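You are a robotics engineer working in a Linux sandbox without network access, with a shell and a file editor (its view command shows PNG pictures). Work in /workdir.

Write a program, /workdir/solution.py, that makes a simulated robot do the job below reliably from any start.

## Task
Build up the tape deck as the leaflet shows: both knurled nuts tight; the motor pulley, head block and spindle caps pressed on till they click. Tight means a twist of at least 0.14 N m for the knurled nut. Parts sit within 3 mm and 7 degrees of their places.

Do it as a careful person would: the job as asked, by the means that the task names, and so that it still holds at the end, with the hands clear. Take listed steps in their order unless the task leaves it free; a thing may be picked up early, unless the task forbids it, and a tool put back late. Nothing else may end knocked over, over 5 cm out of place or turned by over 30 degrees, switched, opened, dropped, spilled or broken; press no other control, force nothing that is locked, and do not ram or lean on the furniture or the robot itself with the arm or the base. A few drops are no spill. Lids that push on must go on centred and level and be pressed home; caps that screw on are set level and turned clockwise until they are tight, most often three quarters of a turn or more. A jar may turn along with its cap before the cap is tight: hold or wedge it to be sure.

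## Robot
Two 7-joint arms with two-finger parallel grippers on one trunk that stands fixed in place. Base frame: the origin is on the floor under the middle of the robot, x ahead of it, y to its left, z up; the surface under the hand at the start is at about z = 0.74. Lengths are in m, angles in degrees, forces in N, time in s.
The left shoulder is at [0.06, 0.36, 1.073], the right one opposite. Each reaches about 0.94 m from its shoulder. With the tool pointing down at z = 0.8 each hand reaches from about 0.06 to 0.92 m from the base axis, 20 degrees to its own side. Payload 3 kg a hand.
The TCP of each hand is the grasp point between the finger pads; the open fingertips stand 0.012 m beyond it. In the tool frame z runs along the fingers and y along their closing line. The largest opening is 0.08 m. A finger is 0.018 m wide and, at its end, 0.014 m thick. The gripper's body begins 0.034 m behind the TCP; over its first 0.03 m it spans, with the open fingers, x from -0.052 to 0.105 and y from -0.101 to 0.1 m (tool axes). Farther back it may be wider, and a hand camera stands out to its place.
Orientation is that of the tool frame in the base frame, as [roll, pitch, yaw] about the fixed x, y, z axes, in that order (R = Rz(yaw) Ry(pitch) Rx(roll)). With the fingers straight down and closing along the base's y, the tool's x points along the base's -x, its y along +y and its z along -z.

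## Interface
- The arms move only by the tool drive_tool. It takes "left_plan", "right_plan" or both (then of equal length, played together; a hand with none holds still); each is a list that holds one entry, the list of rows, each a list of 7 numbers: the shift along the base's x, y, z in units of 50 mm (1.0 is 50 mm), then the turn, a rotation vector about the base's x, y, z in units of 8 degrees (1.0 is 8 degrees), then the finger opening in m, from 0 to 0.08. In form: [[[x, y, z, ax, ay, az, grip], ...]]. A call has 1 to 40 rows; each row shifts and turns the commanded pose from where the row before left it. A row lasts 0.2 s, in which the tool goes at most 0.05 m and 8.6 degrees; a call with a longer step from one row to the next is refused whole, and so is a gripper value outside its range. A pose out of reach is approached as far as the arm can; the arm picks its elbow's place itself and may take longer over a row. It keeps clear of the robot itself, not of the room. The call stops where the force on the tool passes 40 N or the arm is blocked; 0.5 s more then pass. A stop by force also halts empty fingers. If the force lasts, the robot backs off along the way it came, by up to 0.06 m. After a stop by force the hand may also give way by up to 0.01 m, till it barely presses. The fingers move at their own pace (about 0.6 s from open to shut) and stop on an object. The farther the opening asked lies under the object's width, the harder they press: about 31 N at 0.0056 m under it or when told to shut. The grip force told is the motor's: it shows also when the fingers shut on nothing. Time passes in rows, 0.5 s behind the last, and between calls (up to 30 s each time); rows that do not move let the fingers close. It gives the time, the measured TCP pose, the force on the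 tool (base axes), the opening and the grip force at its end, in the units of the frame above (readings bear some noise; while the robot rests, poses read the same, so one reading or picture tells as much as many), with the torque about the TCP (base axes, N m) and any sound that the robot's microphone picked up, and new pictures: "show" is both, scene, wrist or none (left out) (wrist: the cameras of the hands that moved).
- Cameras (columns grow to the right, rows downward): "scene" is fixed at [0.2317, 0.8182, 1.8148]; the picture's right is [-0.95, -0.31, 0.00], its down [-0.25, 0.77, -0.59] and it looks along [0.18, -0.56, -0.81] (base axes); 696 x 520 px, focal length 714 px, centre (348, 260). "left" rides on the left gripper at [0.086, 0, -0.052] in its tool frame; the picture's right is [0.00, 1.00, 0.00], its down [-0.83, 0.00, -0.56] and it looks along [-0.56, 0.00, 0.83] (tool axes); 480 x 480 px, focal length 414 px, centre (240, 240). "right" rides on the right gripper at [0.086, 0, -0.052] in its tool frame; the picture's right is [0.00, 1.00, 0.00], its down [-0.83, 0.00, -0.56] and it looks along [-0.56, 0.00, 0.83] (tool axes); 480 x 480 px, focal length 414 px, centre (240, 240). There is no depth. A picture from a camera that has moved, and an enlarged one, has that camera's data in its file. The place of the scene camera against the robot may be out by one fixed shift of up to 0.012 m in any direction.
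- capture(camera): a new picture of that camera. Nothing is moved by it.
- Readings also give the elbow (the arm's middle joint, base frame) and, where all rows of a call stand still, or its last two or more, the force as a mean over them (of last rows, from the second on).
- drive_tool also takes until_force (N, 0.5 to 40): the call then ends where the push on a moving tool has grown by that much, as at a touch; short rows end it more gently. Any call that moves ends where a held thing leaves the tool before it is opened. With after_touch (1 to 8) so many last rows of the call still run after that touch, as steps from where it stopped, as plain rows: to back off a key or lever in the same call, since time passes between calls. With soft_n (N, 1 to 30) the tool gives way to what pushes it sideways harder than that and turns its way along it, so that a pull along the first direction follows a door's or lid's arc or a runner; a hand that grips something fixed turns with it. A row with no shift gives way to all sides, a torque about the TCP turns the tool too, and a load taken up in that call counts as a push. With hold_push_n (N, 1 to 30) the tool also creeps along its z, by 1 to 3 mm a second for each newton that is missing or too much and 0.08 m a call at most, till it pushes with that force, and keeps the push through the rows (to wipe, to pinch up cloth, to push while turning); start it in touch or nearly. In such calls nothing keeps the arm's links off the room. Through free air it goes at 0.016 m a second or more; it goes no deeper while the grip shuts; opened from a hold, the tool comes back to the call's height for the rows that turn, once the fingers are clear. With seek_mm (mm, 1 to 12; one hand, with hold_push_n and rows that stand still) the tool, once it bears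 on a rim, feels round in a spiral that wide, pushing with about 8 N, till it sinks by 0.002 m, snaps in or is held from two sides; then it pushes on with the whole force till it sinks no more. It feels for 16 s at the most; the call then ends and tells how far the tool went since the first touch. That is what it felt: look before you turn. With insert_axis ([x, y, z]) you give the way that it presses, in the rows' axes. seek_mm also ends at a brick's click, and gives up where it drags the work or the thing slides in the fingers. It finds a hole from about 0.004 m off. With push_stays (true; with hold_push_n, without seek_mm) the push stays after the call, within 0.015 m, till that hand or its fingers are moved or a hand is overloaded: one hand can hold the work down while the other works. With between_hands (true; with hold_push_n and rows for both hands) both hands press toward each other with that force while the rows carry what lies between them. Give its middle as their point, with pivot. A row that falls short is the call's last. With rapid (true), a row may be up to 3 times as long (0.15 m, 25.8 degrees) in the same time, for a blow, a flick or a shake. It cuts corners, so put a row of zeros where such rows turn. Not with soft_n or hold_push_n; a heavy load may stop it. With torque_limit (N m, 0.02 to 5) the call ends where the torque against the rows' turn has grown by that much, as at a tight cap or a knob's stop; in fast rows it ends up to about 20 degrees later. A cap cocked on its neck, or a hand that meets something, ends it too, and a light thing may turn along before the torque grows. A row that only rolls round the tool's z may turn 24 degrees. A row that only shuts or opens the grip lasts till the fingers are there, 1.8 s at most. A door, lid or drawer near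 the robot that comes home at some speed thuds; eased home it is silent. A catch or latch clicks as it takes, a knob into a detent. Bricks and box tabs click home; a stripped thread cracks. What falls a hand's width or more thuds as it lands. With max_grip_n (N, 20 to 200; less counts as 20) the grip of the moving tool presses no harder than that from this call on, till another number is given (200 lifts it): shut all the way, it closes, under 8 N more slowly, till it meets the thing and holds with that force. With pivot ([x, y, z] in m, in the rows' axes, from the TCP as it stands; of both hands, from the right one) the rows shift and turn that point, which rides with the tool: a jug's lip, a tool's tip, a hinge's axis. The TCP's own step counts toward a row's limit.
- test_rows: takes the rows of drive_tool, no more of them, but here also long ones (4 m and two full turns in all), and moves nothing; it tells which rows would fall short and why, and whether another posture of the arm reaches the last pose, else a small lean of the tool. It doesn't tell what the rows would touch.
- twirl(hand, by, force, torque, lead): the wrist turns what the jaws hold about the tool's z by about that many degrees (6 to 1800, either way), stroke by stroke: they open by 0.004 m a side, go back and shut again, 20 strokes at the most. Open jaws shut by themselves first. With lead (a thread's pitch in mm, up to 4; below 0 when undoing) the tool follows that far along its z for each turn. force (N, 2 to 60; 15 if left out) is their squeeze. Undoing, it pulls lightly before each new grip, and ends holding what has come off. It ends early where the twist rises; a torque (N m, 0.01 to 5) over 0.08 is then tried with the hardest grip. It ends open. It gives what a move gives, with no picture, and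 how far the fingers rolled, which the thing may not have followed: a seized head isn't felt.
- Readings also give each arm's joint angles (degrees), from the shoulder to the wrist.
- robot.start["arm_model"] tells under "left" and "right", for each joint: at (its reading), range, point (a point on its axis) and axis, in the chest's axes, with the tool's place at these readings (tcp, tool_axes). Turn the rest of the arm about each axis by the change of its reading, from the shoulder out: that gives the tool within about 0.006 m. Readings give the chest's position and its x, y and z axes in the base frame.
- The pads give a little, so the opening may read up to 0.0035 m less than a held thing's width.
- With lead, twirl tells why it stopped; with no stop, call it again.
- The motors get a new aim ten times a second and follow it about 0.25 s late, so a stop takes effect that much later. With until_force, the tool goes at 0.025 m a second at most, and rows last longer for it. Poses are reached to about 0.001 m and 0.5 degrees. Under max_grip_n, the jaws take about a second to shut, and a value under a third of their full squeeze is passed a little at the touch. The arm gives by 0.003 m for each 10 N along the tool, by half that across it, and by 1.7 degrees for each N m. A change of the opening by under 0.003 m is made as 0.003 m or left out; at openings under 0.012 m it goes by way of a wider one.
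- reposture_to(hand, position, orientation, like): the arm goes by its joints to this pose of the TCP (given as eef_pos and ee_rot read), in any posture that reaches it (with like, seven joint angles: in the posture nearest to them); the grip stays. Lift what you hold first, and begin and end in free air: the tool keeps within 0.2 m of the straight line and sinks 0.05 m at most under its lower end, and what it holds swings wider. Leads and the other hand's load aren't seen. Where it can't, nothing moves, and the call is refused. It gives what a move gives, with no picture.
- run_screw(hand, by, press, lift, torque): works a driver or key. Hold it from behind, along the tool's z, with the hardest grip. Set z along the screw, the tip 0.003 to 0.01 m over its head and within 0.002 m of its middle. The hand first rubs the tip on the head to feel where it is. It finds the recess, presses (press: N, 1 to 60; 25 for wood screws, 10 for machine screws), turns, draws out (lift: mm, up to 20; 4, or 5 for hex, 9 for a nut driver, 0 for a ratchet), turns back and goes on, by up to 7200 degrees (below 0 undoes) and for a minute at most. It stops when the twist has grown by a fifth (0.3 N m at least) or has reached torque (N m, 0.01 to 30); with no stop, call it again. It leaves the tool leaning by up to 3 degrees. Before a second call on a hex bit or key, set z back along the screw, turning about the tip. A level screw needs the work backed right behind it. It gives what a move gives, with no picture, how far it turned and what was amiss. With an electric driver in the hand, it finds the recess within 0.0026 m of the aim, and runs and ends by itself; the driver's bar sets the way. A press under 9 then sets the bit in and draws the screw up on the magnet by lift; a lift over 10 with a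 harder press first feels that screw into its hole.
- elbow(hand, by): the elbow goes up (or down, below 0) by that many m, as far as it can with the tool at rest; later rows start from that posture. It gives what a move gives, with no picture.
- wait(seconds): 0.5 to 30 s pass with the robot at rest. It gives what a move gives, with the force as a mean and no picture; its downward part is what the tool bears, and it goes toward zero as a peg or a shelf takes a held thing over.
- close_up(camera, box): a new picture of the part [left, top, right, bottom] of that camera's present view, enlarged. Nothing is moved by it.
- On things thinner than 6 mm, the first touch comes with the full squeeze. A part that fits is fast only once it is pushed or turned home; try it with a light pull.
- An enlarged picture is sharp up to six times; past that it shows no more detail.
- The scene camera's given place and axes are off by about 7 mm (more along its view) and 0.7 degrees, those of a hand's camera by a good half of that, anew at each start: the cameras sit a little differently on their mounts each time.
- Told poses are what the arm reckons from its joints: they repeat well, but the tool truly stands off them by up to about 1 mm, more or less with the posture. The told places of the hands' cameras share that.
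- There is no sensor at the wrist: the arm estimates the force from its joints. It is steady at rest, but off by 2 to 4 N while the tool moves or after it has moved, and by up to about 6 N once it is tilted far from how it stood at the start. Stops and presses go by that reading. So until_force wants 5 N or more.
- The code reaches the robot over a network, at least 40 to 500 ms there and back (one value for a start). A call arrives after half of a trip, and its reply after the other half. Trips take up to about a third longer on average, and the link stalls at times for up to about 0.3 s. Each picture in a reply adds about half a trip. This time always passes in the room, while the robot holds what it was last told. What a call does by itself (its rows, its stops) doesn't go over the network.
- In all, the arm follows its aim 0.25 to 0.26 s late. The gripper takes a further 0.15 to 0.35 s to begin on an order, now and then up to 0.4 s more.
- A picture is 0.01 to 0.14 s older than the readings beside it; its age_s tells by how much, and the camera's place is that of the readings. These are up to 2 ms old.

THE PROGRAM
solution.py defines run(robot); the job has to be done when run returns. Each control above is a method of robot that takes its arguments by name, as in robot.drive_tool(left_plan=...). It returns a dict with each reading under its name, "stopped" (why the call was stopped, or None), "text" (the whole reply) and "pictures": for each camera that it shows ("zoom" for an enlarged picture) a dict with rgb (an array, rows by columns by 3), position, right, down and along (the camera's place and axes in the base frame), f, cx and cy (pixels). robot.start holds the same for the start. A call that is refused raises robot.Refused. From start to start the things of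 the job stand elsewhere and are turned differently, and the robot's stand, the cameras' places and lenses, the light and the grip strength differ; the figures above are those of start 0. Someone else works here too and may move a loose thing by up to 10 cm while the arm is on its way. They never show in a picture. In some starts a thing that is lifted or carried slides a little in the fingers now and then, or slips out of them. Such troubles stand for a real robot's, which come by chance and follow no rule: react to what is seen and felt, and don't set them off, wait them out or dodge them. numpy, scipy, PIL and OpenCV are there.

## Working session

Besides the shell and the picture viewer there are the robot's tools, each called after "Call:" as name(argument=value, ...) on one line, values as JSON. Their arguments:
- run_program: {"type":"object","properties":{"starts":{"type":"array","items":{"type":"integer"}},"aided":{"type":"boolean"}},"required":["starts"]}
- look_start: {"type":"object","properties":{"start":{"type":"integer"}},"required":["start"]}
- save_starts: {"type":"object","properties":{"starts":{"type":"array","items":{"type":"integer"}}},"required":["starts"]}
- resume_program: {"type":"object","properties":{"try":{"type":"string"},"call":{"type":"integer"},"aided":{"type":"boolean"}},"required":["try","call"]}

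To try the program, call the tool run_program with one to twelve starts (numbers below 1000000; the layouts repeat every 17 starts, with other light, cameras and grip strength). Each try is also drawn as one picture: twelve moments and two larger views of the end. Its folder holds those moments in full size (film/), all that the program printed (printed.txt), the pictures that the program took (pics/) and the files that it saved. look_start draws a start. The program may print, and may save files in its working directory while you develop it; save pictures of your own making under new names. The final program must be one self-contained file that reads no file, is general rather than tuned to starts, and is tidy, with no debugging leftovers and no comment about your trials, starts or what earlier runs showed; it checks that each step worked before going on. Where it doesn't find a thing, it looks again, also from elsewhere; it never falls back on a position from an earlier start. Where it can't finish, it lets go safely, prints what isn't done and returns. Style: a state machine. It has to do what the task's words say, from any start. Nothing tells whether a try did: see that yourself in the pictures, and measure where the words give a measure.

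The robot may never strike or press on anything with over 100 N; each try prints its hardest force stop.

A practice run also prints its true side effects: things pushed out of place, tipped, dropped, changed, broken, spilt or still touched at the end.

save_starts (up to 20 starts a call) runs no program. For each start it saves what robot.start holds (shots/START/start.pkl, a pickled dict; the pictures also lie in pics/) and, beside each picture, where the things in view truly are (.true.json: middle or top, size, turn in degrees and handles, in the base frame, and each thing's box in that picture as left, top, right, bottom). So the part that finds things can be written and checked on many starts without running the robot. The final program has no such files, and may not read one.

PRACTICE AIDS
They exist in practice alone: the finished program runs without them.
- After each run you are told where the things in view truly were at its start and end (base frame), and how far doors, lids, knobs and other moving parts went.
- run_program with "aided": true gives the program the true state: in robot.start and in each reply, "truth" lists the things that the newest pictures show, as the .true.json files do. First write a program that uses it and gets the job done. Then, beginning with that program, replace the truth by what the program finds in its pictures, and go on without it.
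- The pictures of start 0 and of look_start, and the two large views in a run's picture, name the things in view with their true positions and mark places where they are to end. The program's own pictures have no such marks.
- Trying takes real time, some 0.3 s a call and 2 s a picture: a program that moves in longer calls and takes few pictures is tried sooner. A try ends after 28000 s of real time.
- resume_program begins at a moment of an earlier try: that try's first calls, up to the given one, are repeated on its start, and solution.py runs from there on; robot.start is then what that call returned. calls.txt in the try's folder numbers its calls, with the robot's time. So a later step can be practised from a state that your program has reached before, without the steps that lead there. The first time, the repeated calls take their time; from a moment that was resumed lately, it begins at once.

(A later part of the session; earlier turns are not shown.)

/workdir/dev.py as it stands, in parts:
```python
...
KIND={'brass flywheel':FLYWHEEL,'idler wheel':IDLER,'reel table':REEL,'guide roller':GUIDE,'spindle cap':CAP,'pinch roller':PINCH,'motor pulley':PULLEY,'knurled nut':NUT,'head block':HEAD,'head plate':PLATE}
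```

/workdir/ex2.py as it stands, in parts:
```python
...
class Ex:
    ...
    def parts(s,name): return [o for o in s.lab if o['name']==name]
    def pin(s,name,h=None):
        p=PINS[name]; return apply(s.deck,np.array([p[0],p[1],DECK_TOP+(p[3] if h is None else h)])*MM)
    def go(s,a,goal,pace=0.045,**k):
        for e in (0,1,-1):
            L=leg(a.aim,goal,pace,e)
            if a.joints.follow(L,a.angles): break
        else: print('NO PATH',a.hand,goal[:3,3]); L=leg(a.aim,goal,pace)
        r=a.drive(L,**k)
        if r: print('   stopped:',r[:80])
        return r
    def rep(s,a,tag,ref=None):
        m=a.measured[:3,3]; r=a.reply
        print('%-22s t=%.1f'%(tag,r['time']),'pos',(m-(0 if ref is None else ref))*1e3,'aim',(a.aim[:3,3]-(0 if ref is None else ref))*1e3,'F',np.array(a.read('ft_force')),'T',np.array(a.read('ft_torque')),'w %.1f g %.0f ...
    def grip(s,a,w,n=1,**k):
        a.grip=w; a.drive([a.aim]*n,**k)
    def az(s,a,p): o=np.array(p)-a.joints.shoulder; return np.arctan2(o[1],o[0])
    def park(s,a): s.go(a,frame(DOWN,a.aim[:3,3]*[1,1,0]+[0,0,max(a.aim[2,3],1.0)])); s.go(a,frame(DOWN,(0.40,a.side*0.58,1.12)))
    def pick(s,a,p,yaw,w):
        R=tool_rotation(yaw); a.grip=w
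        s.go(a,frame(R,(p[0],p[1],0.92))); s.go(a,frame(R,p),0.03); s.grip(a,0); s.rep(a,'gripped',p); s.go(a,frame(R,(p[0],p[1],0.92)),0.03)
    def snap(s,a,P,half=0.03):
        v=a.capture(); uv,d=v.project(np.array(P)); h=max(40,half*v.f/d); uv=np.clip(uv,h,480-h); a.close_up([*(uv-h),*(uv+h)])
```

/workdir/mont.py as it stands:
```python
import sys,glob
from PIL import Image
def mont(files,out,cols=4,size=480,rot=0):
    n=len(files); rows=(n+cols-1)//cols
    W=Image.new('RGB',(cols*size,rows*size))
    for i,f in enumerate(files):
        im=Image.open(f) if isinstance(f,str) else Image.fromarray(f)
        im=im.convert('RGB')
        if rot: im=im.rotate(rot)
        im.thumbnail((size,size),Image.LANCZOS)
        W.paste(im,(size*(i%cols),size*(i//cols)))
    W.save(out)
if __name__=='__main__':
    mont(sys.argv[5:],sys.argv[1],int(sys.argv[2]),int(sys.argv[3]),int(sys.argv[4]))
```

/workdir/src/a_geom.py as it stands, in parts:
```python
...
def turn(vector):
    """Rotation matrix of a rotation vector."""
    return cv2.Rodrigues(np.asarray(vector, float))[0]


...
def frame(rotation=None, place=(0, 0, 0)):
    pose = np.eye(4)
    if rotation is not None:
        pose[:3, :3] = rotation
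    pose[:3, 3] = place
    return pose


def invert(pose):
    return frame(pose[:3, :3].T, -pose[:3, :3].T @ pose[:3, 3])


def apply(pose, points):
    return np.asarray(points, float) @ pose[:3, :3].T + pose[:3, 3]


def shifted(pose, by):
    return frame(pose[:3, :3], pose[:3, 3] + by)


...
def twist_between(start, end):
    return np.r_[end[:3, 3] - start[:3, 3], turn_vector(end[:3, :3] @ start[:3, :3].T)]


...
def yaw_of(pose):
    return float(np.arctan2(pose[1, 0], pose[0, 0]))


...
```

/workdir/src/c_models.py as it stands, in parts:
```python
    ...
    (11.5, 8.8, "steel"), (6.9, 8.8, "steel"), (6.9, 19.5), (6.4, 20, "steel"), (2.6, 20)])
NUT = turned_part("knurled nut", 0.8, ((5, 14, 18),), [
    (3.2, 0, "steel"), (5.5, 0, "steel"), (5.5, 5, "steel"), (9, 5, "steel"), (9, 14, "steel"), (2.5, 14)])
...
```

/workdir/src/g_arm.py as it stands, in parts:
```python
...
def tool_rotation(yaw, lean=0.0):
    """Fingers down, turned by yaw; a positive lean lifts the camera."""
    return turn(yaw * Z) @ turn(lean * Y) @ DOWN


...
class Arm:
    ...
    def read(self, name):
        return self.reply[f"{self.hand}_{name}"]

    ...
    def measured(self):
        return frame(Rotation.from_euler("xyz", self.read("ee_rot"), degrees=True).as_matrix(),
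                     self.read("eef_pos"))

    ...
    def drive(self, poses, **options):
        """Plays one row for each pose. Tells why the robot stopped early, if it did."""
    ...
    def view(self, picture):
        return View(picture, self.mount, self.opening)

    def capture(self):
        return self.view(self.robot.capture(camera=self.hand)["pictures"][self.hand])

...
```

View /workdir/v/a.png

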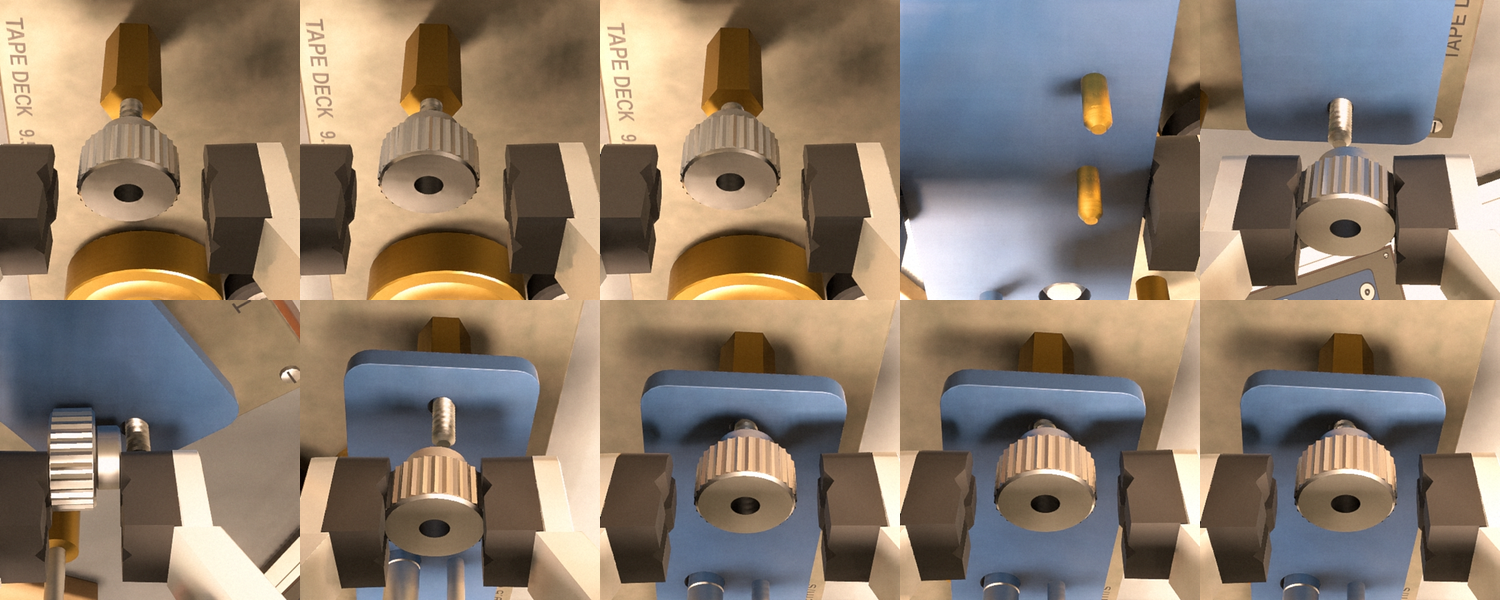

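```bash
cd /workdir && sed -n '54,72p' runs/014_start39/calls.txt | tr '\n' ';'; cat > solution.py <<'E'
import sys; sys.path.insert(0,'/workdir')
from ex2 import *
def run(robot):
    E=Ex(robot,5); a=E.A['left']; a.grip=0
    g=E.pin('stud 2',27)+14*MM*Z
    def tr(tag):
        r=robot.capture(camera='left'); a.aim=a.view(r['pictures']['left']).tool
        print(tag,'tool',(a.aim[:3,3]-g)*1e3,[(t['centre'],t['yaw'],t['tilt']) for t in r['truth'] if t['name']=='knurled nut'])
    tr('start')
    a.drive([a.aim]*2,hold_push_n=6,seek_mm=3); E.rep(a,'seek',g); tr('seek')
    for j in range(6):
        r=robot.twirl(hand='left',by=720,force=15,torque=0.2,lead=1.0); a.reply=r; E.rep(a,'twirl',g); tr('tw')
        if r['stopped']: print(r['stopped']); break
    r=robot.twirl(hand='left',by=90,force=40,torque=0.2,lead=1.0); a.reply=r; E.rep(a,'twirl',g); tr('tw'); print(r['stopped'])
    a.grip=0; a.drive([a.aim])
    for j in range(3):
        a.drive([frame(turn(-k*2*DEG*Z)@a.aim[:3,:3],a.aim[:3,3]) for k in range(1,11)],torque_limit=0.25); E.rep(a,'turn',g); tr('turn')
E
```

```text
54 121.3 s drive_tool;55 123.3 s drive_tool;56 125.2 s drive_tool;57 126.7 s drive_tool;58 126.8 s capture;59 127.1 s close_up;60 128.9 s drive_tool;61 192.4 s twirl;62 192.5 s capture;63 192.8 s close_up;64 243.5 s twirl;65 243.6 s capture;66 243.8 s close_up;67 295.2 s twirl;68 295.3 s capture;69 295.5 s close_up;70 296.8 s drive_tool;71 298.5 s drive_tool;72 298.7 s capture;
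```

Call:
resume_program(try="runs/014_start39", call=60, aided=true)

```text
start 39: the program ran to its end; ended at 426 s after 22 calls; force stops 0; side effects: td nut1 is still touched; picture: runs/015_start39/film.png
truly, at the start (base frame, m): tape deck middle [0.575, 0.081, 0.785], turned 153.0 degrees; brass flywheel middle [0.438, -0.115, 0.773], turned 4.0 degrees; idler wheel middle [0.441, -0.176, 0.76], turned -95.0 degrees; reel table middle [0.526, -0.129, 0.763], turned -108.0 degrees; guide roller middle [0.548, -0.198, 0.759], turned -76.0 degrees; reel table middle [0.564, -0.251, 0.763], turned -85.0 degrees; guide roller middle [0.728, -0.103, 0.759], turned 3.0 degrees; head plate middle [0.565, 0.381, 0.775], turned 0.0 degrees; pinch roller middle [0.579, 0.328, 0.759], turned 155.0 degrees; motor pulley middle [0.685, -0.181, 0.758], turned 76.0 degrees; spindle cap middle [0.616, -0.181, 0.758], turned 131.0 degrees; spindle cap middle [0.579, -0.197, 0.758], turned 77.0 degrees; head block middle [0.708, 0.371, 0.76], turned 177.0 degrees; knurled nut middle [0.495, 0.264, 0.757], turned 119.0 degrees; knurled nut middle [0.691, 0.291, 0.757], turned -67.0 degrees; wheel board middle [0.59, -0.17, 0.748], turned -90.0 degrees
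truly, at the end (base frame, m): tape deck middle [0.574, 0.081, 0.785], turned 153.0 degrees; brass flywheel middle [0.573, 0.127, 0.801], turned 14.0 degrees; idler wheel middle [0.552, 0.086, 0.79], turned -80.0 degrees; head plate middle [0.596, 0.124, 0.811], turned 153.0 degrees; pinch roller middle [0.579, 0.328, 0.759], turned 155.0 degrees; knurled nut middle [0.52, 0.163, 0.81], turned -119.0 degrees; deck parts board middle [0.565, 0.346, 0.751], turned -90.0 degrees; wheel board middle [0.59, -0.17, 0.748], turned -90.0 degrees
 'strokes': 5}
tw tool [2.26 1.06 3.53] [([0.663, 0.081, 0.813], -64.0, 90), ([0.521, 0.163, 0.813], -84.0, 0)]
twirl                  t=224.5 pos [0.89 1.08 2.2 ] aim [2.26 1.06 3.53] F [ 0.8 -0.7 -1.1] T [-0.15  0.19  0.  ] w 29.0 g 0 {'fingers rolled': 720.0, 'strokes': 5}
tw tool [2.16 0.98 2.65] [([0.663, 0.081, 0.813], -64.0, 90), ([0.521, 0.163, 0.812], -84.0, 0)]
twirl                  t=273.6 pos [-0.21  1.48  2.1 ] aim [2.16 0.98 2.65] F [ 0.6 -1.7 -2.2] T [ 0.05  0.07 -0.07] w 29.0 g 0 {'fingers rolled': 720.0, 'strokes': 5}
tw tool [1.15 1.26 2.42] [([0.663, 0.081, 0.813], -64.0, 90), ([0.521, 0.163, 0.81], -85.0, 0)]
twirl                  t=340.7 pos [-0.01  1.18  4.9 ] aim [1.15 1.26 2.42] F [0.8 0.2 0.1] T [-0.05  0.1   0.03] w 29.3 g 0 {'fingers rolled': 720.0, 'strokes': 7}
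tw tool [1.   1.29 5.16] [([0.663, 0.081, 0.813], -64.0, 90), ([0.52, 0.163, 0.81], -109.0, 0)]
twirl                  t=406.1 pos [-0.61  1.28  6.6 ] aim [1.   1.29 5.16] F [ 1.5 -1.2 -0.4] T [ 0.02  0.15 -0.14] w 29.5 g 0 {'stopped': 'the twist at the wrist rose to the torque asked for', 'fingers rolled': 323.0, 'strokes': 8}
tw tool [0.22 0.97 7.1 ] [([0.662, 0.081, 0.813], -64.0, 90), ([0.52, 0.163, 0.81], -114.0, 0)]
the twist at the wrist rose to the torque asked for
twirl                  t=418.1 pos [-0.51  1.38  6.6 ] aim [0.22 0.97 7.1 ] F [-0.5 -0.7 -0.8] T [-0.08 -0.09 -0.07] w 28.3 g 0 {'stopped': 'the twist at the wrist rose to the torque asked for', 'fingers rolled': 2.0, 'strokes': 2}
tw tool [0.03 1.03 6.9 ] [([0.662, 0.081, 0.813], -64.0, 90), ([0.52, 0.163, 0.81], -118.0, 0)]
the twist at the wrist rose to the torque asked for
turn                   t=420.8 pos [-0.31  1.78  6.6 ] aim [-0.31  1.78  6.6 ] F [-0.6 -0.8  0.4] T [ 0.07  0.03 -0.14] w 17.5 g 41 {'stopped': 'stopped in row 3 (left hand): the torque grew by the amount '}
turn tool [0.4  1.49 7.14] [([0.662, 0.081, 0.813], -64.0, 90), ([0.52, 0.163, 0.81], -118.0, 0)]
turn                   t=422.0 pos [-0.21  1.78  6.6 ] aim [-0.21  1.78  6.6 ] F [ 2.8 -1.3 -0.5] T [-0.07 -0.01  0.  ] w 17.5 g 41 {'stopped': 'stopped in row 2 (left hand): the torque grew by the amount '}
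turn tool [0.4  1.5  7.12] [([0.662, 0.081, 0.813], -64.0, 90), ([0.52, 0.163, 0.81], -118.0, 0)]
turn                   t=426.0 pos [-0.11  1.68  6.6 ] aim [0.4  1.5  7.12] F [ 2.  -2.  -1.3] T [0.11 0.07 0.01] w 17.5 g 41 {}
turn tool [0.48 1.3  6.9 ] [([0.662, 0.081, 0.813], -64.0, 90), ([0.52, 0.163, 0.81], -119.0, 0)]
```

```bash
cd /workdir && head -c 900 runs/015_start39/printed.txt
```

```text
start tool [ 1.55  0.44 10.22] [([0.663, 0.081, 0.812], -64.0, 90), ([0.52, 0.163, 0.82], -84.0, 0)]
seek                   t=134.8 pos [1.39 1.18 4.5 ] aim [1.39 1.18 4.5 ] F [ 0.9 -0.4 -0.9] T [ 0.01  0.16 -0.01] w 17.7 g 41 {'stopped': 'stopped in row 2 (left hand): it sank and bears again, or is'}
seek tool [1.83 1.17 5.04] [([0.663, 0.081, 0.813], -64.0, 90), ([0.521, 0.163, 0.815], -84.0, 0)]
twirl                  t=175.6 pos [0.79 1.18 3.3 ] aim [1.83 1.17 5.04] F [ 0.8 -0.7 -1.1] T [-0.1   0.22  0.01] w 29.0 g 0 {'fingers rolled': 720.0, 'strokes': 5}
tw tool [2.26 1.06 3.53] [([0.663, 0.081, 0.813], -64.0, 90), ([0.521, 0.163, 0.813], -84.0, 0)]
twirl                  t=224.5 pos [0.89 1.08 2.2 ] aim [2.26 1.06 3.53] F [ 0.8 -0.7 -1.1] T [-0.15  0.19  0.  ] w 29.0 g 0 {'fingers rolled': 720.0, 'strokes': 5}
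tw tool [2.16 0.98 2.65] [([0.663, 0.081, 0.813], -64.0, 90), ([0.521, 
```

```bash
cd /workdir && tail -3 runs/015_start39/calls.txt; cat > solution.py <<'E'
import sys; sys.path.insert(0,'/workdir')
from ex2 import *
def run(robot):
    E=Ex(robot,5); a=E.A['left']; a.grip=0; Rt=E.A['right']
    g=E.pin('stud 2',27)+14*MM*Z
    def tr(tag,name='knurled nut',a=a):
        r=robot.capture(camera=a.hand); a.aim=a.view(r['pictures'][a.hand]).tool
        print(tag,[(t['centre'],t['yaw'],t['tilt']) for t in r['truth'] if t['name']==name])
    tr('start')
    def roll(d,n):
        T=[]
        for j in range(n):
            a.drive([frame(turn(-k*d*DEG*Z)@a.aim[:3,:3],a.aim[:3,3]) for k in range(1,4)]); T.append(a.read('ft_torque')[2])
            if 'sound' in a.reply: print(a.reply['sound'])
        print('Tz',np.array(T),np.mean(T).round(3))
    roll(3,8); tr('hard'); a.grip=0.03; a.drive([a.aim]); roll(-3,8); roll(3,8); roll(-24,1); a.grip=0; a.drive([a.aim]); roll(20,1); tr('fast')
    E.grip(a,0.03); E.go(a,shifted(a.aim,0.1*Z))
    def put(a,o,gz,seat,tip,w,yaw=None,yaw2=None,off=(0,0,0),force=8,name=''):
        c=np.array(o['truth']['centre']); foot=np.r_[c[:2],o['pose'][2,3]-0.0007]
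        if name=='head': foot[:2]=o['pose'][:2,3]
        E.pick(a,foot+gz*MM*Z,E.az(a,c) if yaw is None else yaw,w)
        R=tool_rotation(E.az(a,seat) if yaw2 is None else yaw2); goal=seat+gz*MM*Z
        E.go(a,frame(R,(*goal[:2],0.92))); E.go(a,frame(R,goal+off+(tip+6)*MM*Z),0.03); a.aim=a.capture().tool; E.go(a,frame(R,goal+off+(tip+3)*MM*Z),0.03); E.rep(a,name+' hover',goal); E.snap(a,seat+tip*MM*Z)
        E.go(a,frame(R,goal+off-3*MM*Z),0.003,until_force=force); E.rep(a,name+' down',goal)
        return goal
    def leave(a,w):
        E.grip(a,w); E.go(a,shifted(a.aim,(0.92-a.aim[2,3])*Z),0.03)
    o=E.parts('head block')[0]; y0=yaw_of(o['pose'])-np.pi/2; k=0
    g=put(a,o,18,apply(E.deck,(-.032,-.036,.063)),9,0.06,yaw=y0+k,yaw2=yaw_of(E.deck)-np.pi/2+k,name='head')
    tr('head','head block')
    for f in (8,14,20,26):
        a.drive([a.aim]*5,hold_push_n=f); a.aim=a.measured; E.rep(a,'push %d'%f,g); tr('head','head block')
    leave(a,0.05); E.park(a); a=Rt
    for i,o in enumerate(E.parts('reel table')):
        g=put(a,o,26,E.pin('reel %d'%(i+1)),36,0.04,name='reel',off=(0,0.0025*i,0))
        if a.measured[2,3]>g[2]+0.005:
            a.drive([a.aim]*2,hold_push_n=10,seek_mm=5); a.aim=a.measured; print(a.reply['stopped']); E.rep(a,'seek',g)
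        leave(a,0.03)
    for i,o in enumerate(E.parts('spindle cap')):
        g=put(a,o,13,E.pin('reel %d'%(i+1),44),10,0.04,name='cap'); tr('cap','spindle cap',a)
        for f in (8,14,20,26):
            a.drive([a.aim]*5,hold_push_n=f); a.aim=a.measured; E.rep(a,'push %d'%f,g); tr('cap','spindle cap',a)
        leave(a,0.03)
E
```

```text
80 422.1 s capture
81 426.0 s drive_tool
82 426.2 s capture
```

Call:
resume_program(try="runs/015_start39", call=82, aided=true)

```text
start 39: the program ran to its end; ended at 597 s after 128 calls; force stops 3, the hardest at 40 N; side effects: none; picture: runs/016_start39/film.png
truly, at the start (base frame, m): tape deck middle [0.575, 0.081, 0.785], turned 153.0 degrees; brass flywheel middle [0.438, -0.115, 0.773], turned 4.0 degrees; idler wheel middle [0.441, -0.176, 0.76], turned -95.0 degrees; reel table middle [0.526, -0.129, 0.763], turned -108.0 degrees; guide roller middle [0.548, -0.198, 0.759], turned -76.0 degrees; reel table middle [0.564, -0.251, 0.763], turned -85.0 degrees; guide roller middle [0.728, -0.103, 0.759], turned 3.0 degrees; head plate middle [0.565, 0.381, 0.775], turned 0.0 degrees; pinch roller middle [0.579, 0.328, 0.759], turned 155.0 degrees; motor pulley middle [0.685, -0.181, 0.758], turned 76.0 degrees; spindle cap middle [0.616, -0.181, 0.758], turned 131.0 degrees; spindle cap middle [0.579, -0.197, 0.758], turned 77.0 degrees; head block middle [0.708, 0.371, 0.76], turned 177.0 degrees; knurled nut middle [0.495, 0.264, 0.757], turned 119.0 degrees; knurled nut middle [0.691, 0.291, 0.757], turned -67.0 degrees; wheel board middle [0.59, -0.17, 0.748], turned -90.0 degrees
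truly, at the end (base frame, m): tape deck middle [0.574, 0.081, 0.785], turned 153.0 degrees; brass flywheel middle [0.573, 0.127, 0.801], turned 14.0 degrees; idler wheel middle [0.552, 0.086, 0.79], turned -80.0 degrees; reel table middle [0.495, -0.183, 0.763], turned -114.0 degrees; guide roller middle [0.548, -0.198, 0.759], turned -76.0 degrees; reel table middle [0.476, 0.073, 0.807], turned -50.0 degrees; guide roller middle [0.728, -0.103, 0.759], turned 3.0 degrees; head plate middle [0.596, 0.124, 0.811], turned 153.0 degrees; pinch roller middle [0.579, 0.328, 0.759], turned 155.0 degrees; motor pulley middle [0.685, -0.181, 0.758], turned 76.0 degrees; spindle cap middle [0.625, -0.003, 0.828], turned 150.0 degrees; spindle cap middle [0.476, 0.073, 0.828], turned 112.0 degrees; head block middle [0.62, 0.101, 0.814], turned 153.0 degrees; knurled nut middle [0.665, 0.079, 0.813], turned -65.0 degrees; knurled nut middle [0.519, 0.163, 0.81], turned -122.0 degrees; wheel board middle [0.59, -0.17, 0.748], turned -90.0 degrees
4  -0.01] aim [0. 0. 0.] F [ 1.4 -0.2  0.5] T [-0.05  0.28  0.05] w 14.3 g 42 {}
cap hover              t=557.2 pos [ 0.12  1.86 12.9 ] aim [ 0.  0. 13.] F [0.3 1.9 0.5] T [-0.43  0.09 -0.08] w 14.3 g 41 {}
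   stopped: stopped in row 6 (right hand): the force on the tool changed by as much as was a
cap down               t=559.5 pos [-0.18  1.46  6.4 ] aim [-0.18  1.46  6.4 ] F [-1.2  0.8  2. ] T [-0.32  0.08 -0.11] w 14.3 g 41 {'stopped': 'stopped in row 6 (right hand): the force on the tool changed'}
cap [([0.626, -0.002, 0.836], 148.0, 1)]
push 8                 t=561.3 pos [-0.38  0.76 -0.4 ] aim [-0.38  0.76 -0.4 ] F [-4.7 -2.   3.5] T [-0.33  0.11  0.11] w 14.3 g 41 {}
cap [([0.626, -0.003, 0.83], 148.0, 1)]
push 14                t=563.2 pos [-0.98  0.56 -1.8 ] aim [-0.98  0.56 -1.8 ] F [-7.8 -4.4 11.7] T [-0.22  0.16  0.09] w 14.3 g 41 {'heard': 'snap'}
cap [([0.625, -0.003, 0.828], 149.0, 0)]
push 20                t=565.0 pos [-0.78  0.66 -1.8 ] aim [-0.78  0.66 -1.8 ] F [-11.4  -7.   20.2] T [-0.28  0.17  0.1 ] w 14.2 g 41 {}
cap [([0.626, -0.003, 0.828], 150.0, 1)]
push 26                t=567.0 pos [-0.68  0.76 -2.  ] aim [-0.68  0.76 -2.  ] F [-13.5  -8.5  25.7] T [-0.3   0.18  0.1 ] w 14.2 g 41 {}
cap [([0.626, -0.003, 0.828], 150.0, 1)]
   stopped: stopped in row 7 (right hand): the force on the tool passed its limit at 40 N (t
gripped                t=576.8 pos [ 0.9   2.9  -0.31] aim [ 1.    2.8  -0.21] F [1.  1.4 1.6] T [-0.32  0.28  0.03] w 14.2 g 41 {}
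cap hover              t=583.6 pos [ 0.31  0.39 12.4 ] aim [ 0.  0. 13.] F [0.7 0.3 2. ] T [-0.21  0.16 -0.01] w 14.2 g 41 {}
cap down               t=586.1 pos [ 0.71  1.59 -2.3 ] aim [ 0.  0. -3.] F [0.  0.  6.3] T [-0.15  0.25  0.02] w 14.2 g 41 {}
cap [([0.476, 0.073, 0.83], 111.0, 1)]
push 8                 t=588.0 pos [ 0.51  1.49 -2.3 ] aim [ 0.51  1.49 -2.3 ] F [1.3 0.6 7.9] T [-0.18  0.21  0.  ] w 14.2 g 41 {}
cap [([0.476, 0.073, 0.83], 111.0, 1)]
push 14                t=589.9 pos [ 0.61  1.79 -3.4 ] aim [ 0.61  1.79 -3.4 ] F [-1.8 -1.2 14.4] T [-0.12  0.29 -0.08] w 14.0 g 42 {'heard': 'snap'}
cap [([0.476, 0.073, 0.828], 111.0, 0)]
push 20                t=591.7 pos [ 0.61  1.79 -3.3 ] aim [ 0.61  1.79 -3.3 ] F [-3.8 -3.3 20.7] T [-0.19  0.33 -0.07] w 14.0 g 41 {}
cap [([0.476, 0.073, 0.828], 112.0, 0)]
push 26                t=593.6 pos [ 0.61  1.79 -3.4 ] aim [ 0.61  1.79 -3.4 ] F [-5.4 -5.1 25.6] T [-0.19  0.36 -0.06] w 14.0 g 41 {}
cap [([0.476, 0.073, 0.828], 112.0, 0)]
```

```bash
cd /workdir && head -42 runs/016_start39/printed.txt | cut -c1-230
```

```text
start [([0.52, 0.163, 0.81], -119.0, 0)]
Tz [ 0.11  0.11 -0.12 -0.09  0.05  0.04  0.02  0.15] 0.034
hard [([0.52, 0.163, 0.81], -122.0, 0)]
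Tz [-0.15 -0.07 -0.25 -0.18 -0.15 -0.05 -0.03 -0.11] -0.124
Tz [-0.15  0.02  0.03 -0.18 -0.08 -0.16 -0.07 -0.17] -0.095
Tz [-0.14] -0.14
Tz [0.03] 0.03
fast [([0.52, 0.163, 0.81], -122.0, 0)]
gripped                t=472.1 pos [-1.   -0.28  0.04] aim [0. 0. 0.] F [ 0.4 -1.9 -0.4] T [ 0.11 -0.12 -0.02] w 35.4 g 41 {}
head hover             t=479.0 pos [-1.36 -0.25 11.6 ] aim [ 0.  0. 12.] F [-0.8 -0.8  0. ] T [ 0.11 -0.02  0.11] w 35.4 g 41 {}
   stopped: stopped in row 6 (left hand): the force on the tool changed by as much as was as
head down              t=481.3 pos [-0.86  0.55  0.9 ] aim [-0.86  0.55  0.9 ] F [-0.6  0.4  0.5] T [-0.07  0.06  0.03] w 35.4 g 41 {'stopped': 'stopped in row 6 (left hand): the force on the tool changed '}
head [([0.62, 0.101, 0.815], 153.0, 0)]
push 8                 t=483.1 pos [-0.66  0.35  0.7 ] aim [-0.66  0.35  0.7 ] F [-3.1  1.1  6.6] T [0.03 0.07 0.05] w 35.4 g 41 {}
head [([0.621, 0.101, 0.815], 153.0, 0)]
push 14                t=485.1 pos [-0.66  0.35  0.6 ] aim [-0.66  0.35  0.6 ] F [-5.8  2.3 12.6] T [0.06 0.11 0.05] w 35.4 g 41 {}
head [([0.621, 0.101, 0.815], 153.0, 0)]
push 20                t=487.1 pos [-0.66  0.35  0.5 ] aim [-0.66  0.35  0.5 ] F [-8.3  3.7 18.9] T [0.07 0.17 0.06] w 35.4 g 40 {}
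head [([0.621, 0.101, 0.814], 153.0, 0)]
push 26                t=489.0 pos [-1.26  0.35 -0.3 ] aim [-1.26  0.35 -0.3 ] F [-11.7   5.4  26.5] T [0.15 0.24 0.02] w 35.4 g 41 {'heard': 'snap'}
head [([0.62, 0.101, 0.814], 153.0, 0)]
gripped                t=506.9 pos [-0.1  -0.6   0.08] aim [0. 0. 0.] F [ 0.5 -0.1  0.7] T [-0.23  0.15  0.1 ] w 0.0 g 32 {}
reel hover             t=512.7 pos [ 0.52  1.06 38.5 ] aim [ 0.  0. 39.] F [-0.3 -0.2  0.2] T [-0.24  0.17 -0.07] w 0.0 g 32 {}
   stopped: stopped in row 8 (right hand): the force on the tool passed its limit at 40 N (t
reel down              t=515.2 pos [ 0.12  1.36 22.2 ] aim [ 0.12  1.36 22.2 ] F [-0.2  1.7  1.5] T [-0.34 -0.06  0.09] w 0.3 g 0 {'stopped': 'stopped in row 8 (right hand): the force on the tool passed '}
stopped in row 2 (right hand): the force on the tool passed its limit at 40 N (the readings are from after the stop); the commanded pose is now the measured one
seek                   t=522.7 pos [-4.78  3.96 22.1 ] aim [-4.78  3.96 22.1 ] F [0.  0.1 2.2] T [-0.18  0.03 -0.04] w 0.0 g 0 {'stopped': 'stopped in row 2 (right hand): the force on the tool passed '}
gripped                t=530.6 pos [ 0.5   0.   -0.01] aim [0. 0. 0.] F [0.5 0.7 0.8] T [-0.24  0.11  0.03] w 12.7 g 41 {}
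reel hover             t=537.1 pos [-0.19  3.19 37.7 ] aim [ 0.   2.5 39. ] F [0.6 1.4 0.9] T [-0.32  0.13  0.04] w 12.6 g 41 {}
   stopped: stopped in row 15 (right hand): the force on the tool changed by as much as was 
reel down              t=541.3 pos [ 0.31  1.99 -0.  ] aim [ 0.31  1.99 -0.  ] F [ 0.7 -1.9  1.6] T [-0.19  0.26  0.  ] w 12.6 g 41 {'stopped': 'stopped in row 15 (right hand): the force on the tool change'}
gripped                t=550.2 pos [-1.1   1.4  -0.01] aim [0. 0. 0.] F [ 1.4 -0.2  0.5] T [-0.05  0.28  0.05] w 14.3 g 42 {}
cap hover              t=557.2 pos [ 0.12  1.86 12.9 ] aim [ 0.  0. 13.] F [0.3 1.9 0.5] T [-0.43  0.09 -0.08] w 14.3 g 41 {}
   stopped: stopped in row 6 (right hand): the force on the tool changed by as much as was a
cap down               t=559.5 pos [-0.18  1.46  6.4 ] aim [-0.18  1.46  6.4 ] F [-1.2  0.8  2. ] T [-0.32  0.08 -0.11] w 14.3 g 41 {'stopped': 'stopped in row 6 (right hand): the force on the tool changed'}
cap [([0.626, -0.002, 0.836], 148.0, 1)]
push 8                 t=561.3 pos [-0.38  0.76 -0.4 ] aim [-0.38  0.76 -0.4 ] F [-4.7 -2.   3.5] T [-0.33  0.11  0.11] w 14.3 g 41 {}
cap [([0.626, -0.003, 0.83], 148.0, 1)]
push 14                t=563.2 pos [-0.98  0.56 -1.8 ] aim [-0.98  0.56 -1.8 ] F [-7.8 -4.4 11.7] T [-0.22  0.16  0.09] w 14.3 g 41 {'heard': 'snap'}
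cap [([0.625, -0.003, 0.828], 149.0, 0)]
push 20                t=565.0 pos [-0.78  0.66 -1.8 ] aim [-0.78  0.66 -1.8 ] F [-11.4  -7.   20.2] T [-0.28  0.17  0.1 ] w 14.2 g 41 {}
cap [([0.626, -0.003, 0.828], 150.0, 1)]
```

```bash
cd /workdir
cat > solution.py <<'E'
import sys; sys.path.insert(0,'/workdir')
from ex2 import *
def run(robot):
    E=Ex(robot,13); a=E.A['right']; E.park(E.A['left'])
    def rows(poses):
        R=[];p=a.aim
        for q in poses:
            t=twist_between(p,q); R.append([*map(float,np.r_[t[:3]/.05,t[3:]/(8*DEG)]),0.04]); p=q
        return [R]
    E.go(a,frame(DOWN,(0.5,-0.3,0.92)))
    S=a.joints.shoulder
    first=True
    for az in (-10,50):
      for r in (0.34,0.30,0.27,0.24,0.20):
        out=[]
        for yaw,lean in ((0,0),(90,0),(-90,0),(0,25),(0,-25),(90,-25),(-90,-25),(90,50),(-90,50)):
            p=S+r*np.array([np.cos(az*DEG),np.sin(az*DEG),0]); R=tool_rotation((az+yaw)*DEG,lean*DEG)
            t=robot.test_rows(right_plan=rows([frame(R,(*p[:2],0.89)),frame(R,(*p[:2],0.765)),frame(R,(*p[:2],0.89))]))
            bad=t.get('right hand would fall short')
            if bad and first and 'no' not in str(bad)[:4]: print(t['text']); first=False
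            out.append(str(bad)[:12])
        print(az,r,out)
    print(t['text'])
    for r in (0.30,0.24):
        p=S+r*np.array([np.cos(-.17),np.sin(-.17),0])
        a.drive(leg(a.aim,frame(DOWN,(*p[:2],0.87)),0.04)); print(r,a.reply['stopped'],(a.measured[:3,3]-a.aim[:3,3])*1e3,a.angles/DEG,a.read('elbow'))
    a.aim=a.measured
    a.drive(leg(a.aim,frame(DOWN,(0.5,-0.2,0.92)),0.04)); print(a.reply['stopped'],(a.measured[:3,3]-a.aim[:3,3])*1e3,a.angles/DEG,a.read('elbow'),a.reply['time'])
    a.reply=robot.elbow(hand='right',by=0.2); print(a.reply['stopped'],(a.measured[:3,3]-a.aim[:3,3])*1e3,a.angles/DEG,a.read('elbow'),a.reply['time'])
    a.reply=robot.elbow(hand='right',by=0.2); print(a.reply['stopped'],(a.measured[:3,3]-a.aim[:3,3])*1e3,a.angles/DEG,a.read('elbow'),a.reply['time'])
    out=[]
    for r in (0.78,0.80,0.82,0.84):
        p=S+r*np.array([np.cos(.7),np.sin(.7),0]); R=tool_rotation(.7)
        t=robot.test_rows(right_plan=rows([frame(R,(*p[:2],0.89)),frame(R,(*p[:2],0.765))])); out.append(str(t.get('right hand would fall short'))[:100])
    print(out)
E
```

```text
(no output)
```

Call:
run_program(starts=[13], aided=true)

```text
start 13: the program ran to its end; ended at 27 s after 102 calls; force stops 0; side effects: none; picture: runs/017_start13/film.png
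truly, at the start (base frame, m): tape deck middle [0.661, 0.187, 0.785], turned -90.0 degrees; brass flywheel middle [0.581, -0.013, 0.773], turned -67.0 degrees; idler wheel middle [0.665, -0.04, 0.76], turned -5.0 degrees; reel table middle [0.492, -0.096, 0.763], turned -60.0 degrees; guide roller middle [0.635, -0.088, 0.759], turned 176.0 degrees; reel table middle [0.729, 0.008, 0.763], turned 131.0 degrees; guide roller middle [0.62, -0.156, 0.747], turned 95.0 degrees; head plate middle [0.618, 0.465, 0.775], turned 5.0 degrees; pinch roller middle [0.757, 0.373, 0.759], turned -73.0 degrees; motor pulley middle [0.568, -0.076, 0.758], turned -118.0 degrees; spindle cap middle [0.768, -0.112, 0.758], turned 110.0 degrees; spindle cap middle [0.77, -0.056, 0.758], turned 151.0 degrees; head block middle [0.642, 0.377, 0.76], turned -89.0 degrees; knurled nut middle [0.745, 0.415, 0.757], turned -49.0 degrees; knurled nut middle [0.573, 0.342, 0.757], turned -62.0 degrees; wheel board middle [0.616, -0.049, 0.748], turned -89.0 degrees
truly, at the end (base frame, m): tape deck middle [0.661, 0.187, 0.785], turned -90.0 degrees; brass flywheel middle [0.581, -0.013, 0.773], turned -67.0 degrees; idler wheel middle [0.665, -0.04, 0.76], turned -5.0 degrees; reel table middle [0.492, -0.096, 0.763], turned -60.0 degrees; guide roller middle [0.635, -0.088, 0.759], turned 176.0 degrees; reel table middle [0.729, 0.008, 0.763], turned 131.0 degrees; guide roller middle [0.62, -0.156, 0.747], turned 95.0 degrees; head plate middle [0.618, 0.465, 0.775], turned 5.0 degrees; pinch roller middle [0.757, 0.373, 0.759], turned -73.0 degrees; motor pulley middle [0.568, -0.076, 0.758], turned -118.0 degrees; spindle cap middle [0.768, -0.112, 0.758], turned 110.0 degrees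; spindle cap middle [0.77, -0.056, 0.758], turned 151.0 degrees; head block middle [0.642, 0.377, 0.76], turned -89.0 degrees; knurled nut middle [0.745, 0.415, 0.757], turned -49.0 degrees; knurled nut middle [0.573, 0.342, 0.757], turned -62.0 degrees; wheel board middle [0.616, -0.049, 0.748], turned -89.0 degrees
-10 0.34 ['None', 'None', 'None', 'None', 'None', 'None', 'None', 'None', 'None']
-10 0.3 ['None', 'None', 'None', 'None', 'None', 'None', 'None', 'None', 'None']
right hand would fall short: row 1, 2, 3 (row 1: the arm would meet the robot's body; short by 0.071 m and 9.0 degrees; another posture of the arm reaches the last pose)
-10 0.27 ['None', 'None', 'None', 'None', 'row 1, 2, 3 ', 'None', 'None', 'None', 'None']
-10 0.24 ['row 1, 2, 3 ', 'row 1, 2, 3 ', 'row 1, 2, 3 ', 'None', 'row 1, 2, 3 ', 'None', 'row 1, 2, 3 ', 'None', 'None']
-10 0.2 ['row 1, 2, 3 ', 'row 1, 2, 3 ', 'row 1, 2, 3 ', 'None', 'row 1, 2, 3 ', 'row 1, 2, 3 ', 'row 1, 2, 3 ', 'row 2, 3 (ro', 'None']
50 0.34 ['None', 'None', 'None', 'None', 'None', 'None', 'None', 'None', 'None']
50 0.3 ['None', 'None', 'None', 'None', 'row 1 (row 1', 'None', 'None', 'None', 'None']
50 0.27 ['None', 'None', 'None', 'None', 'row 1, 2, 3 ', 'None', 'None', 'None', 'None']
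50 0.24 ['row 1, 2, 3 ', 'row 1, 2, 3 ', 'row 1, 2, 3 ', 'None', 'row 1, 2, 3 ', 'None', 'row 1, 2, 3 ', 'None', 'None']
50 0.2 ['row 1, 2, 3 ', 'row 1, 2, 3 ', 'row 1, 2, 3 ', 'None', 'row 1, 2, 3 ', 'row 1, 2, 3 ', 'row 1, 2, 3 ', 'row 2 (row 2', 'row 2 (row 2']
right hand would fall short: row 2 (row 2: the arm would meet the robot's body; short by 0.021 m and 0.0 degrees; another posture of the arm reaches the last pose)
0.3 None [-0.08  0.15 -0.7 ] [  7.2 -17.5 -22.  173.7 -16.6  23.5   1.2] [0.042, -0.393, 1.3971]
0.24 None [38.16 -5.9  -1.  ] [ 35.8 -33.2 -63.4 173.8 -55.4  36.2  26.2] [-0.012, -0.503, 1.3579]
None [-0.5 -0.5  0.7] [ 93.9   2.3 -73.6 142.9   3.8  36.8  17.3] [0.1369, -0.3191, 1.3879] 24.1
None [-0.2 -0.7  0.5] [ 93.7   2.4 -73.5 142.9   4.   36.6  17.2] [0.137, -0.3181, 1.3882] 25.1
None [-0.2 -0.6  0.6] [ 93.7   2.4 -73.5 142.9   4.   36.6  17.2] [0.137, -0.3181, 1.3882] 26.0
['None', 'None', 'row 1, 2 (row 1: the arm is stretched; short by 0.015 m and 1.0 degrees; no clear posture reaches th', 'row 1, 2 (row 1: the arm is stretched; short by 0.036 m and 3.0 degrees; no clear posture reaches th']
```

```bash
cd /workdir
python - <<'E'
from dev import *
FIX=pickle.load(open('data/fix.pkl','rb'))
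for L in range(17):
    t=pickle.load(open(f'data/L{L}.pkl','rb'))['truth']; b=FIX[L]['boards']; seen={}
    for o in t:
        if o['name'] in KIND:
            loc=[apply(invert(B),o['centre'])[:2] for B in b]; d=min(np.linalg.norm(np.maximum(np.abs(l)-(.155,.085),0)) for l in loc)
            if d>0: seen.setdefault('off',set()).add(int(d*1e3))
        elif 'board' not in o['name'] and 'deck' not in o['name']:
            seen[o['name']]=(tuple((apply(invert(b[0]),o['centre'])[:2]*1e3).astype(int).tolist()),int(o['foot_top_z'][1]*1e3-740),[int(s*1e3) for s in o['size'][:2]] if L==0 else '')
    print(L,b[0][:2,3],b[1][:2,3],seen)
E
```

```text
0 [ 0.48 -0.16] [0.48 0.33] {'off': {44}, 'putty tin': ((95, -260), 34, [40, 40]), 'record brush': ((190, -259), 38, [80, 30])}
1 [ 0.5 -0.1] [0.49 0.38] {'off': {8, 12, 21}, 'putty tin': ((70, -274), 34, ''), 'record brush': ((165, -276), 38, '')}
2 [ 0.64 -0.12] [0.64 0.38] {'off': {33, 28}, 'putty tin': ((80, -255), 34, '')}
3 [ 0.65 -0.28] [0.63 0.22] {'off': {21, 61, 23}}
4 [ 0.54 -0.17] [0.52 0.34] {'off': {29, 11, 13, 31}, 'putty tin': ((77, -254), 34, '')}
5 [ 0.59 -0.17] [0.57 0.35] {'putty tin': ((79, -254), 34, '')}
6 [ 0.49 -0.22] [0.48 0.29] {'off': {11}, 'record brush': ((175, -256), 38, '')}
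7 [ 0.54 -0.17] [0.54 0.33] {'off': {0, 10}, 'putty tin': ((79, -255), 34, '')}
8 [ 0.59 -0.12] [0.59 0.37] {'off': {9, 4}, 'putty tin': ((81, -256), 34, '')}
9 [ 0.59 -0.07] [0.54 0.43] {'off': {48, 18, 22}, 'putty tin': ((80, -255), 34, '')}
10 [ 0.44 -0.27] [0.44 0.23] {'off': {6, 8, 13, 45, 24}, 'fluid bottle': ((265, -261), 84, ''), 'putty tin': ((80, -257), 34, '')}
11 [ 0.54 -0.29] [0.54 0.23] {'off': {8, 22}}
12 [ 0.64 -0.11] [0.64 0.38] {'off': {9, 10, 45, 51, 26}, 'putty tin': ((76, -268), 34, '')}
13 [ 0.62 -0.05] [0.62 0.43] {'off': {21}, 'putty tin': ((99, -277), 34, '')}
14 [ 0.49 -0.17] [0.48 0.33] {'off': {7}, 'putty tin': ((71, -261), 34, ''), 'record brush': ((166, -265), 38, '')}
15 [ 0.59 -0.22] [0.6  0.28] {'off': {17}, 'putty tin': ((73, -254), 34, '')}
16 [ 0.44 -0.27] [0.43 0.23] {'off': {8, 42, 23, 7}, 'fluid bottle': ((264, -261), 84, '')}
```

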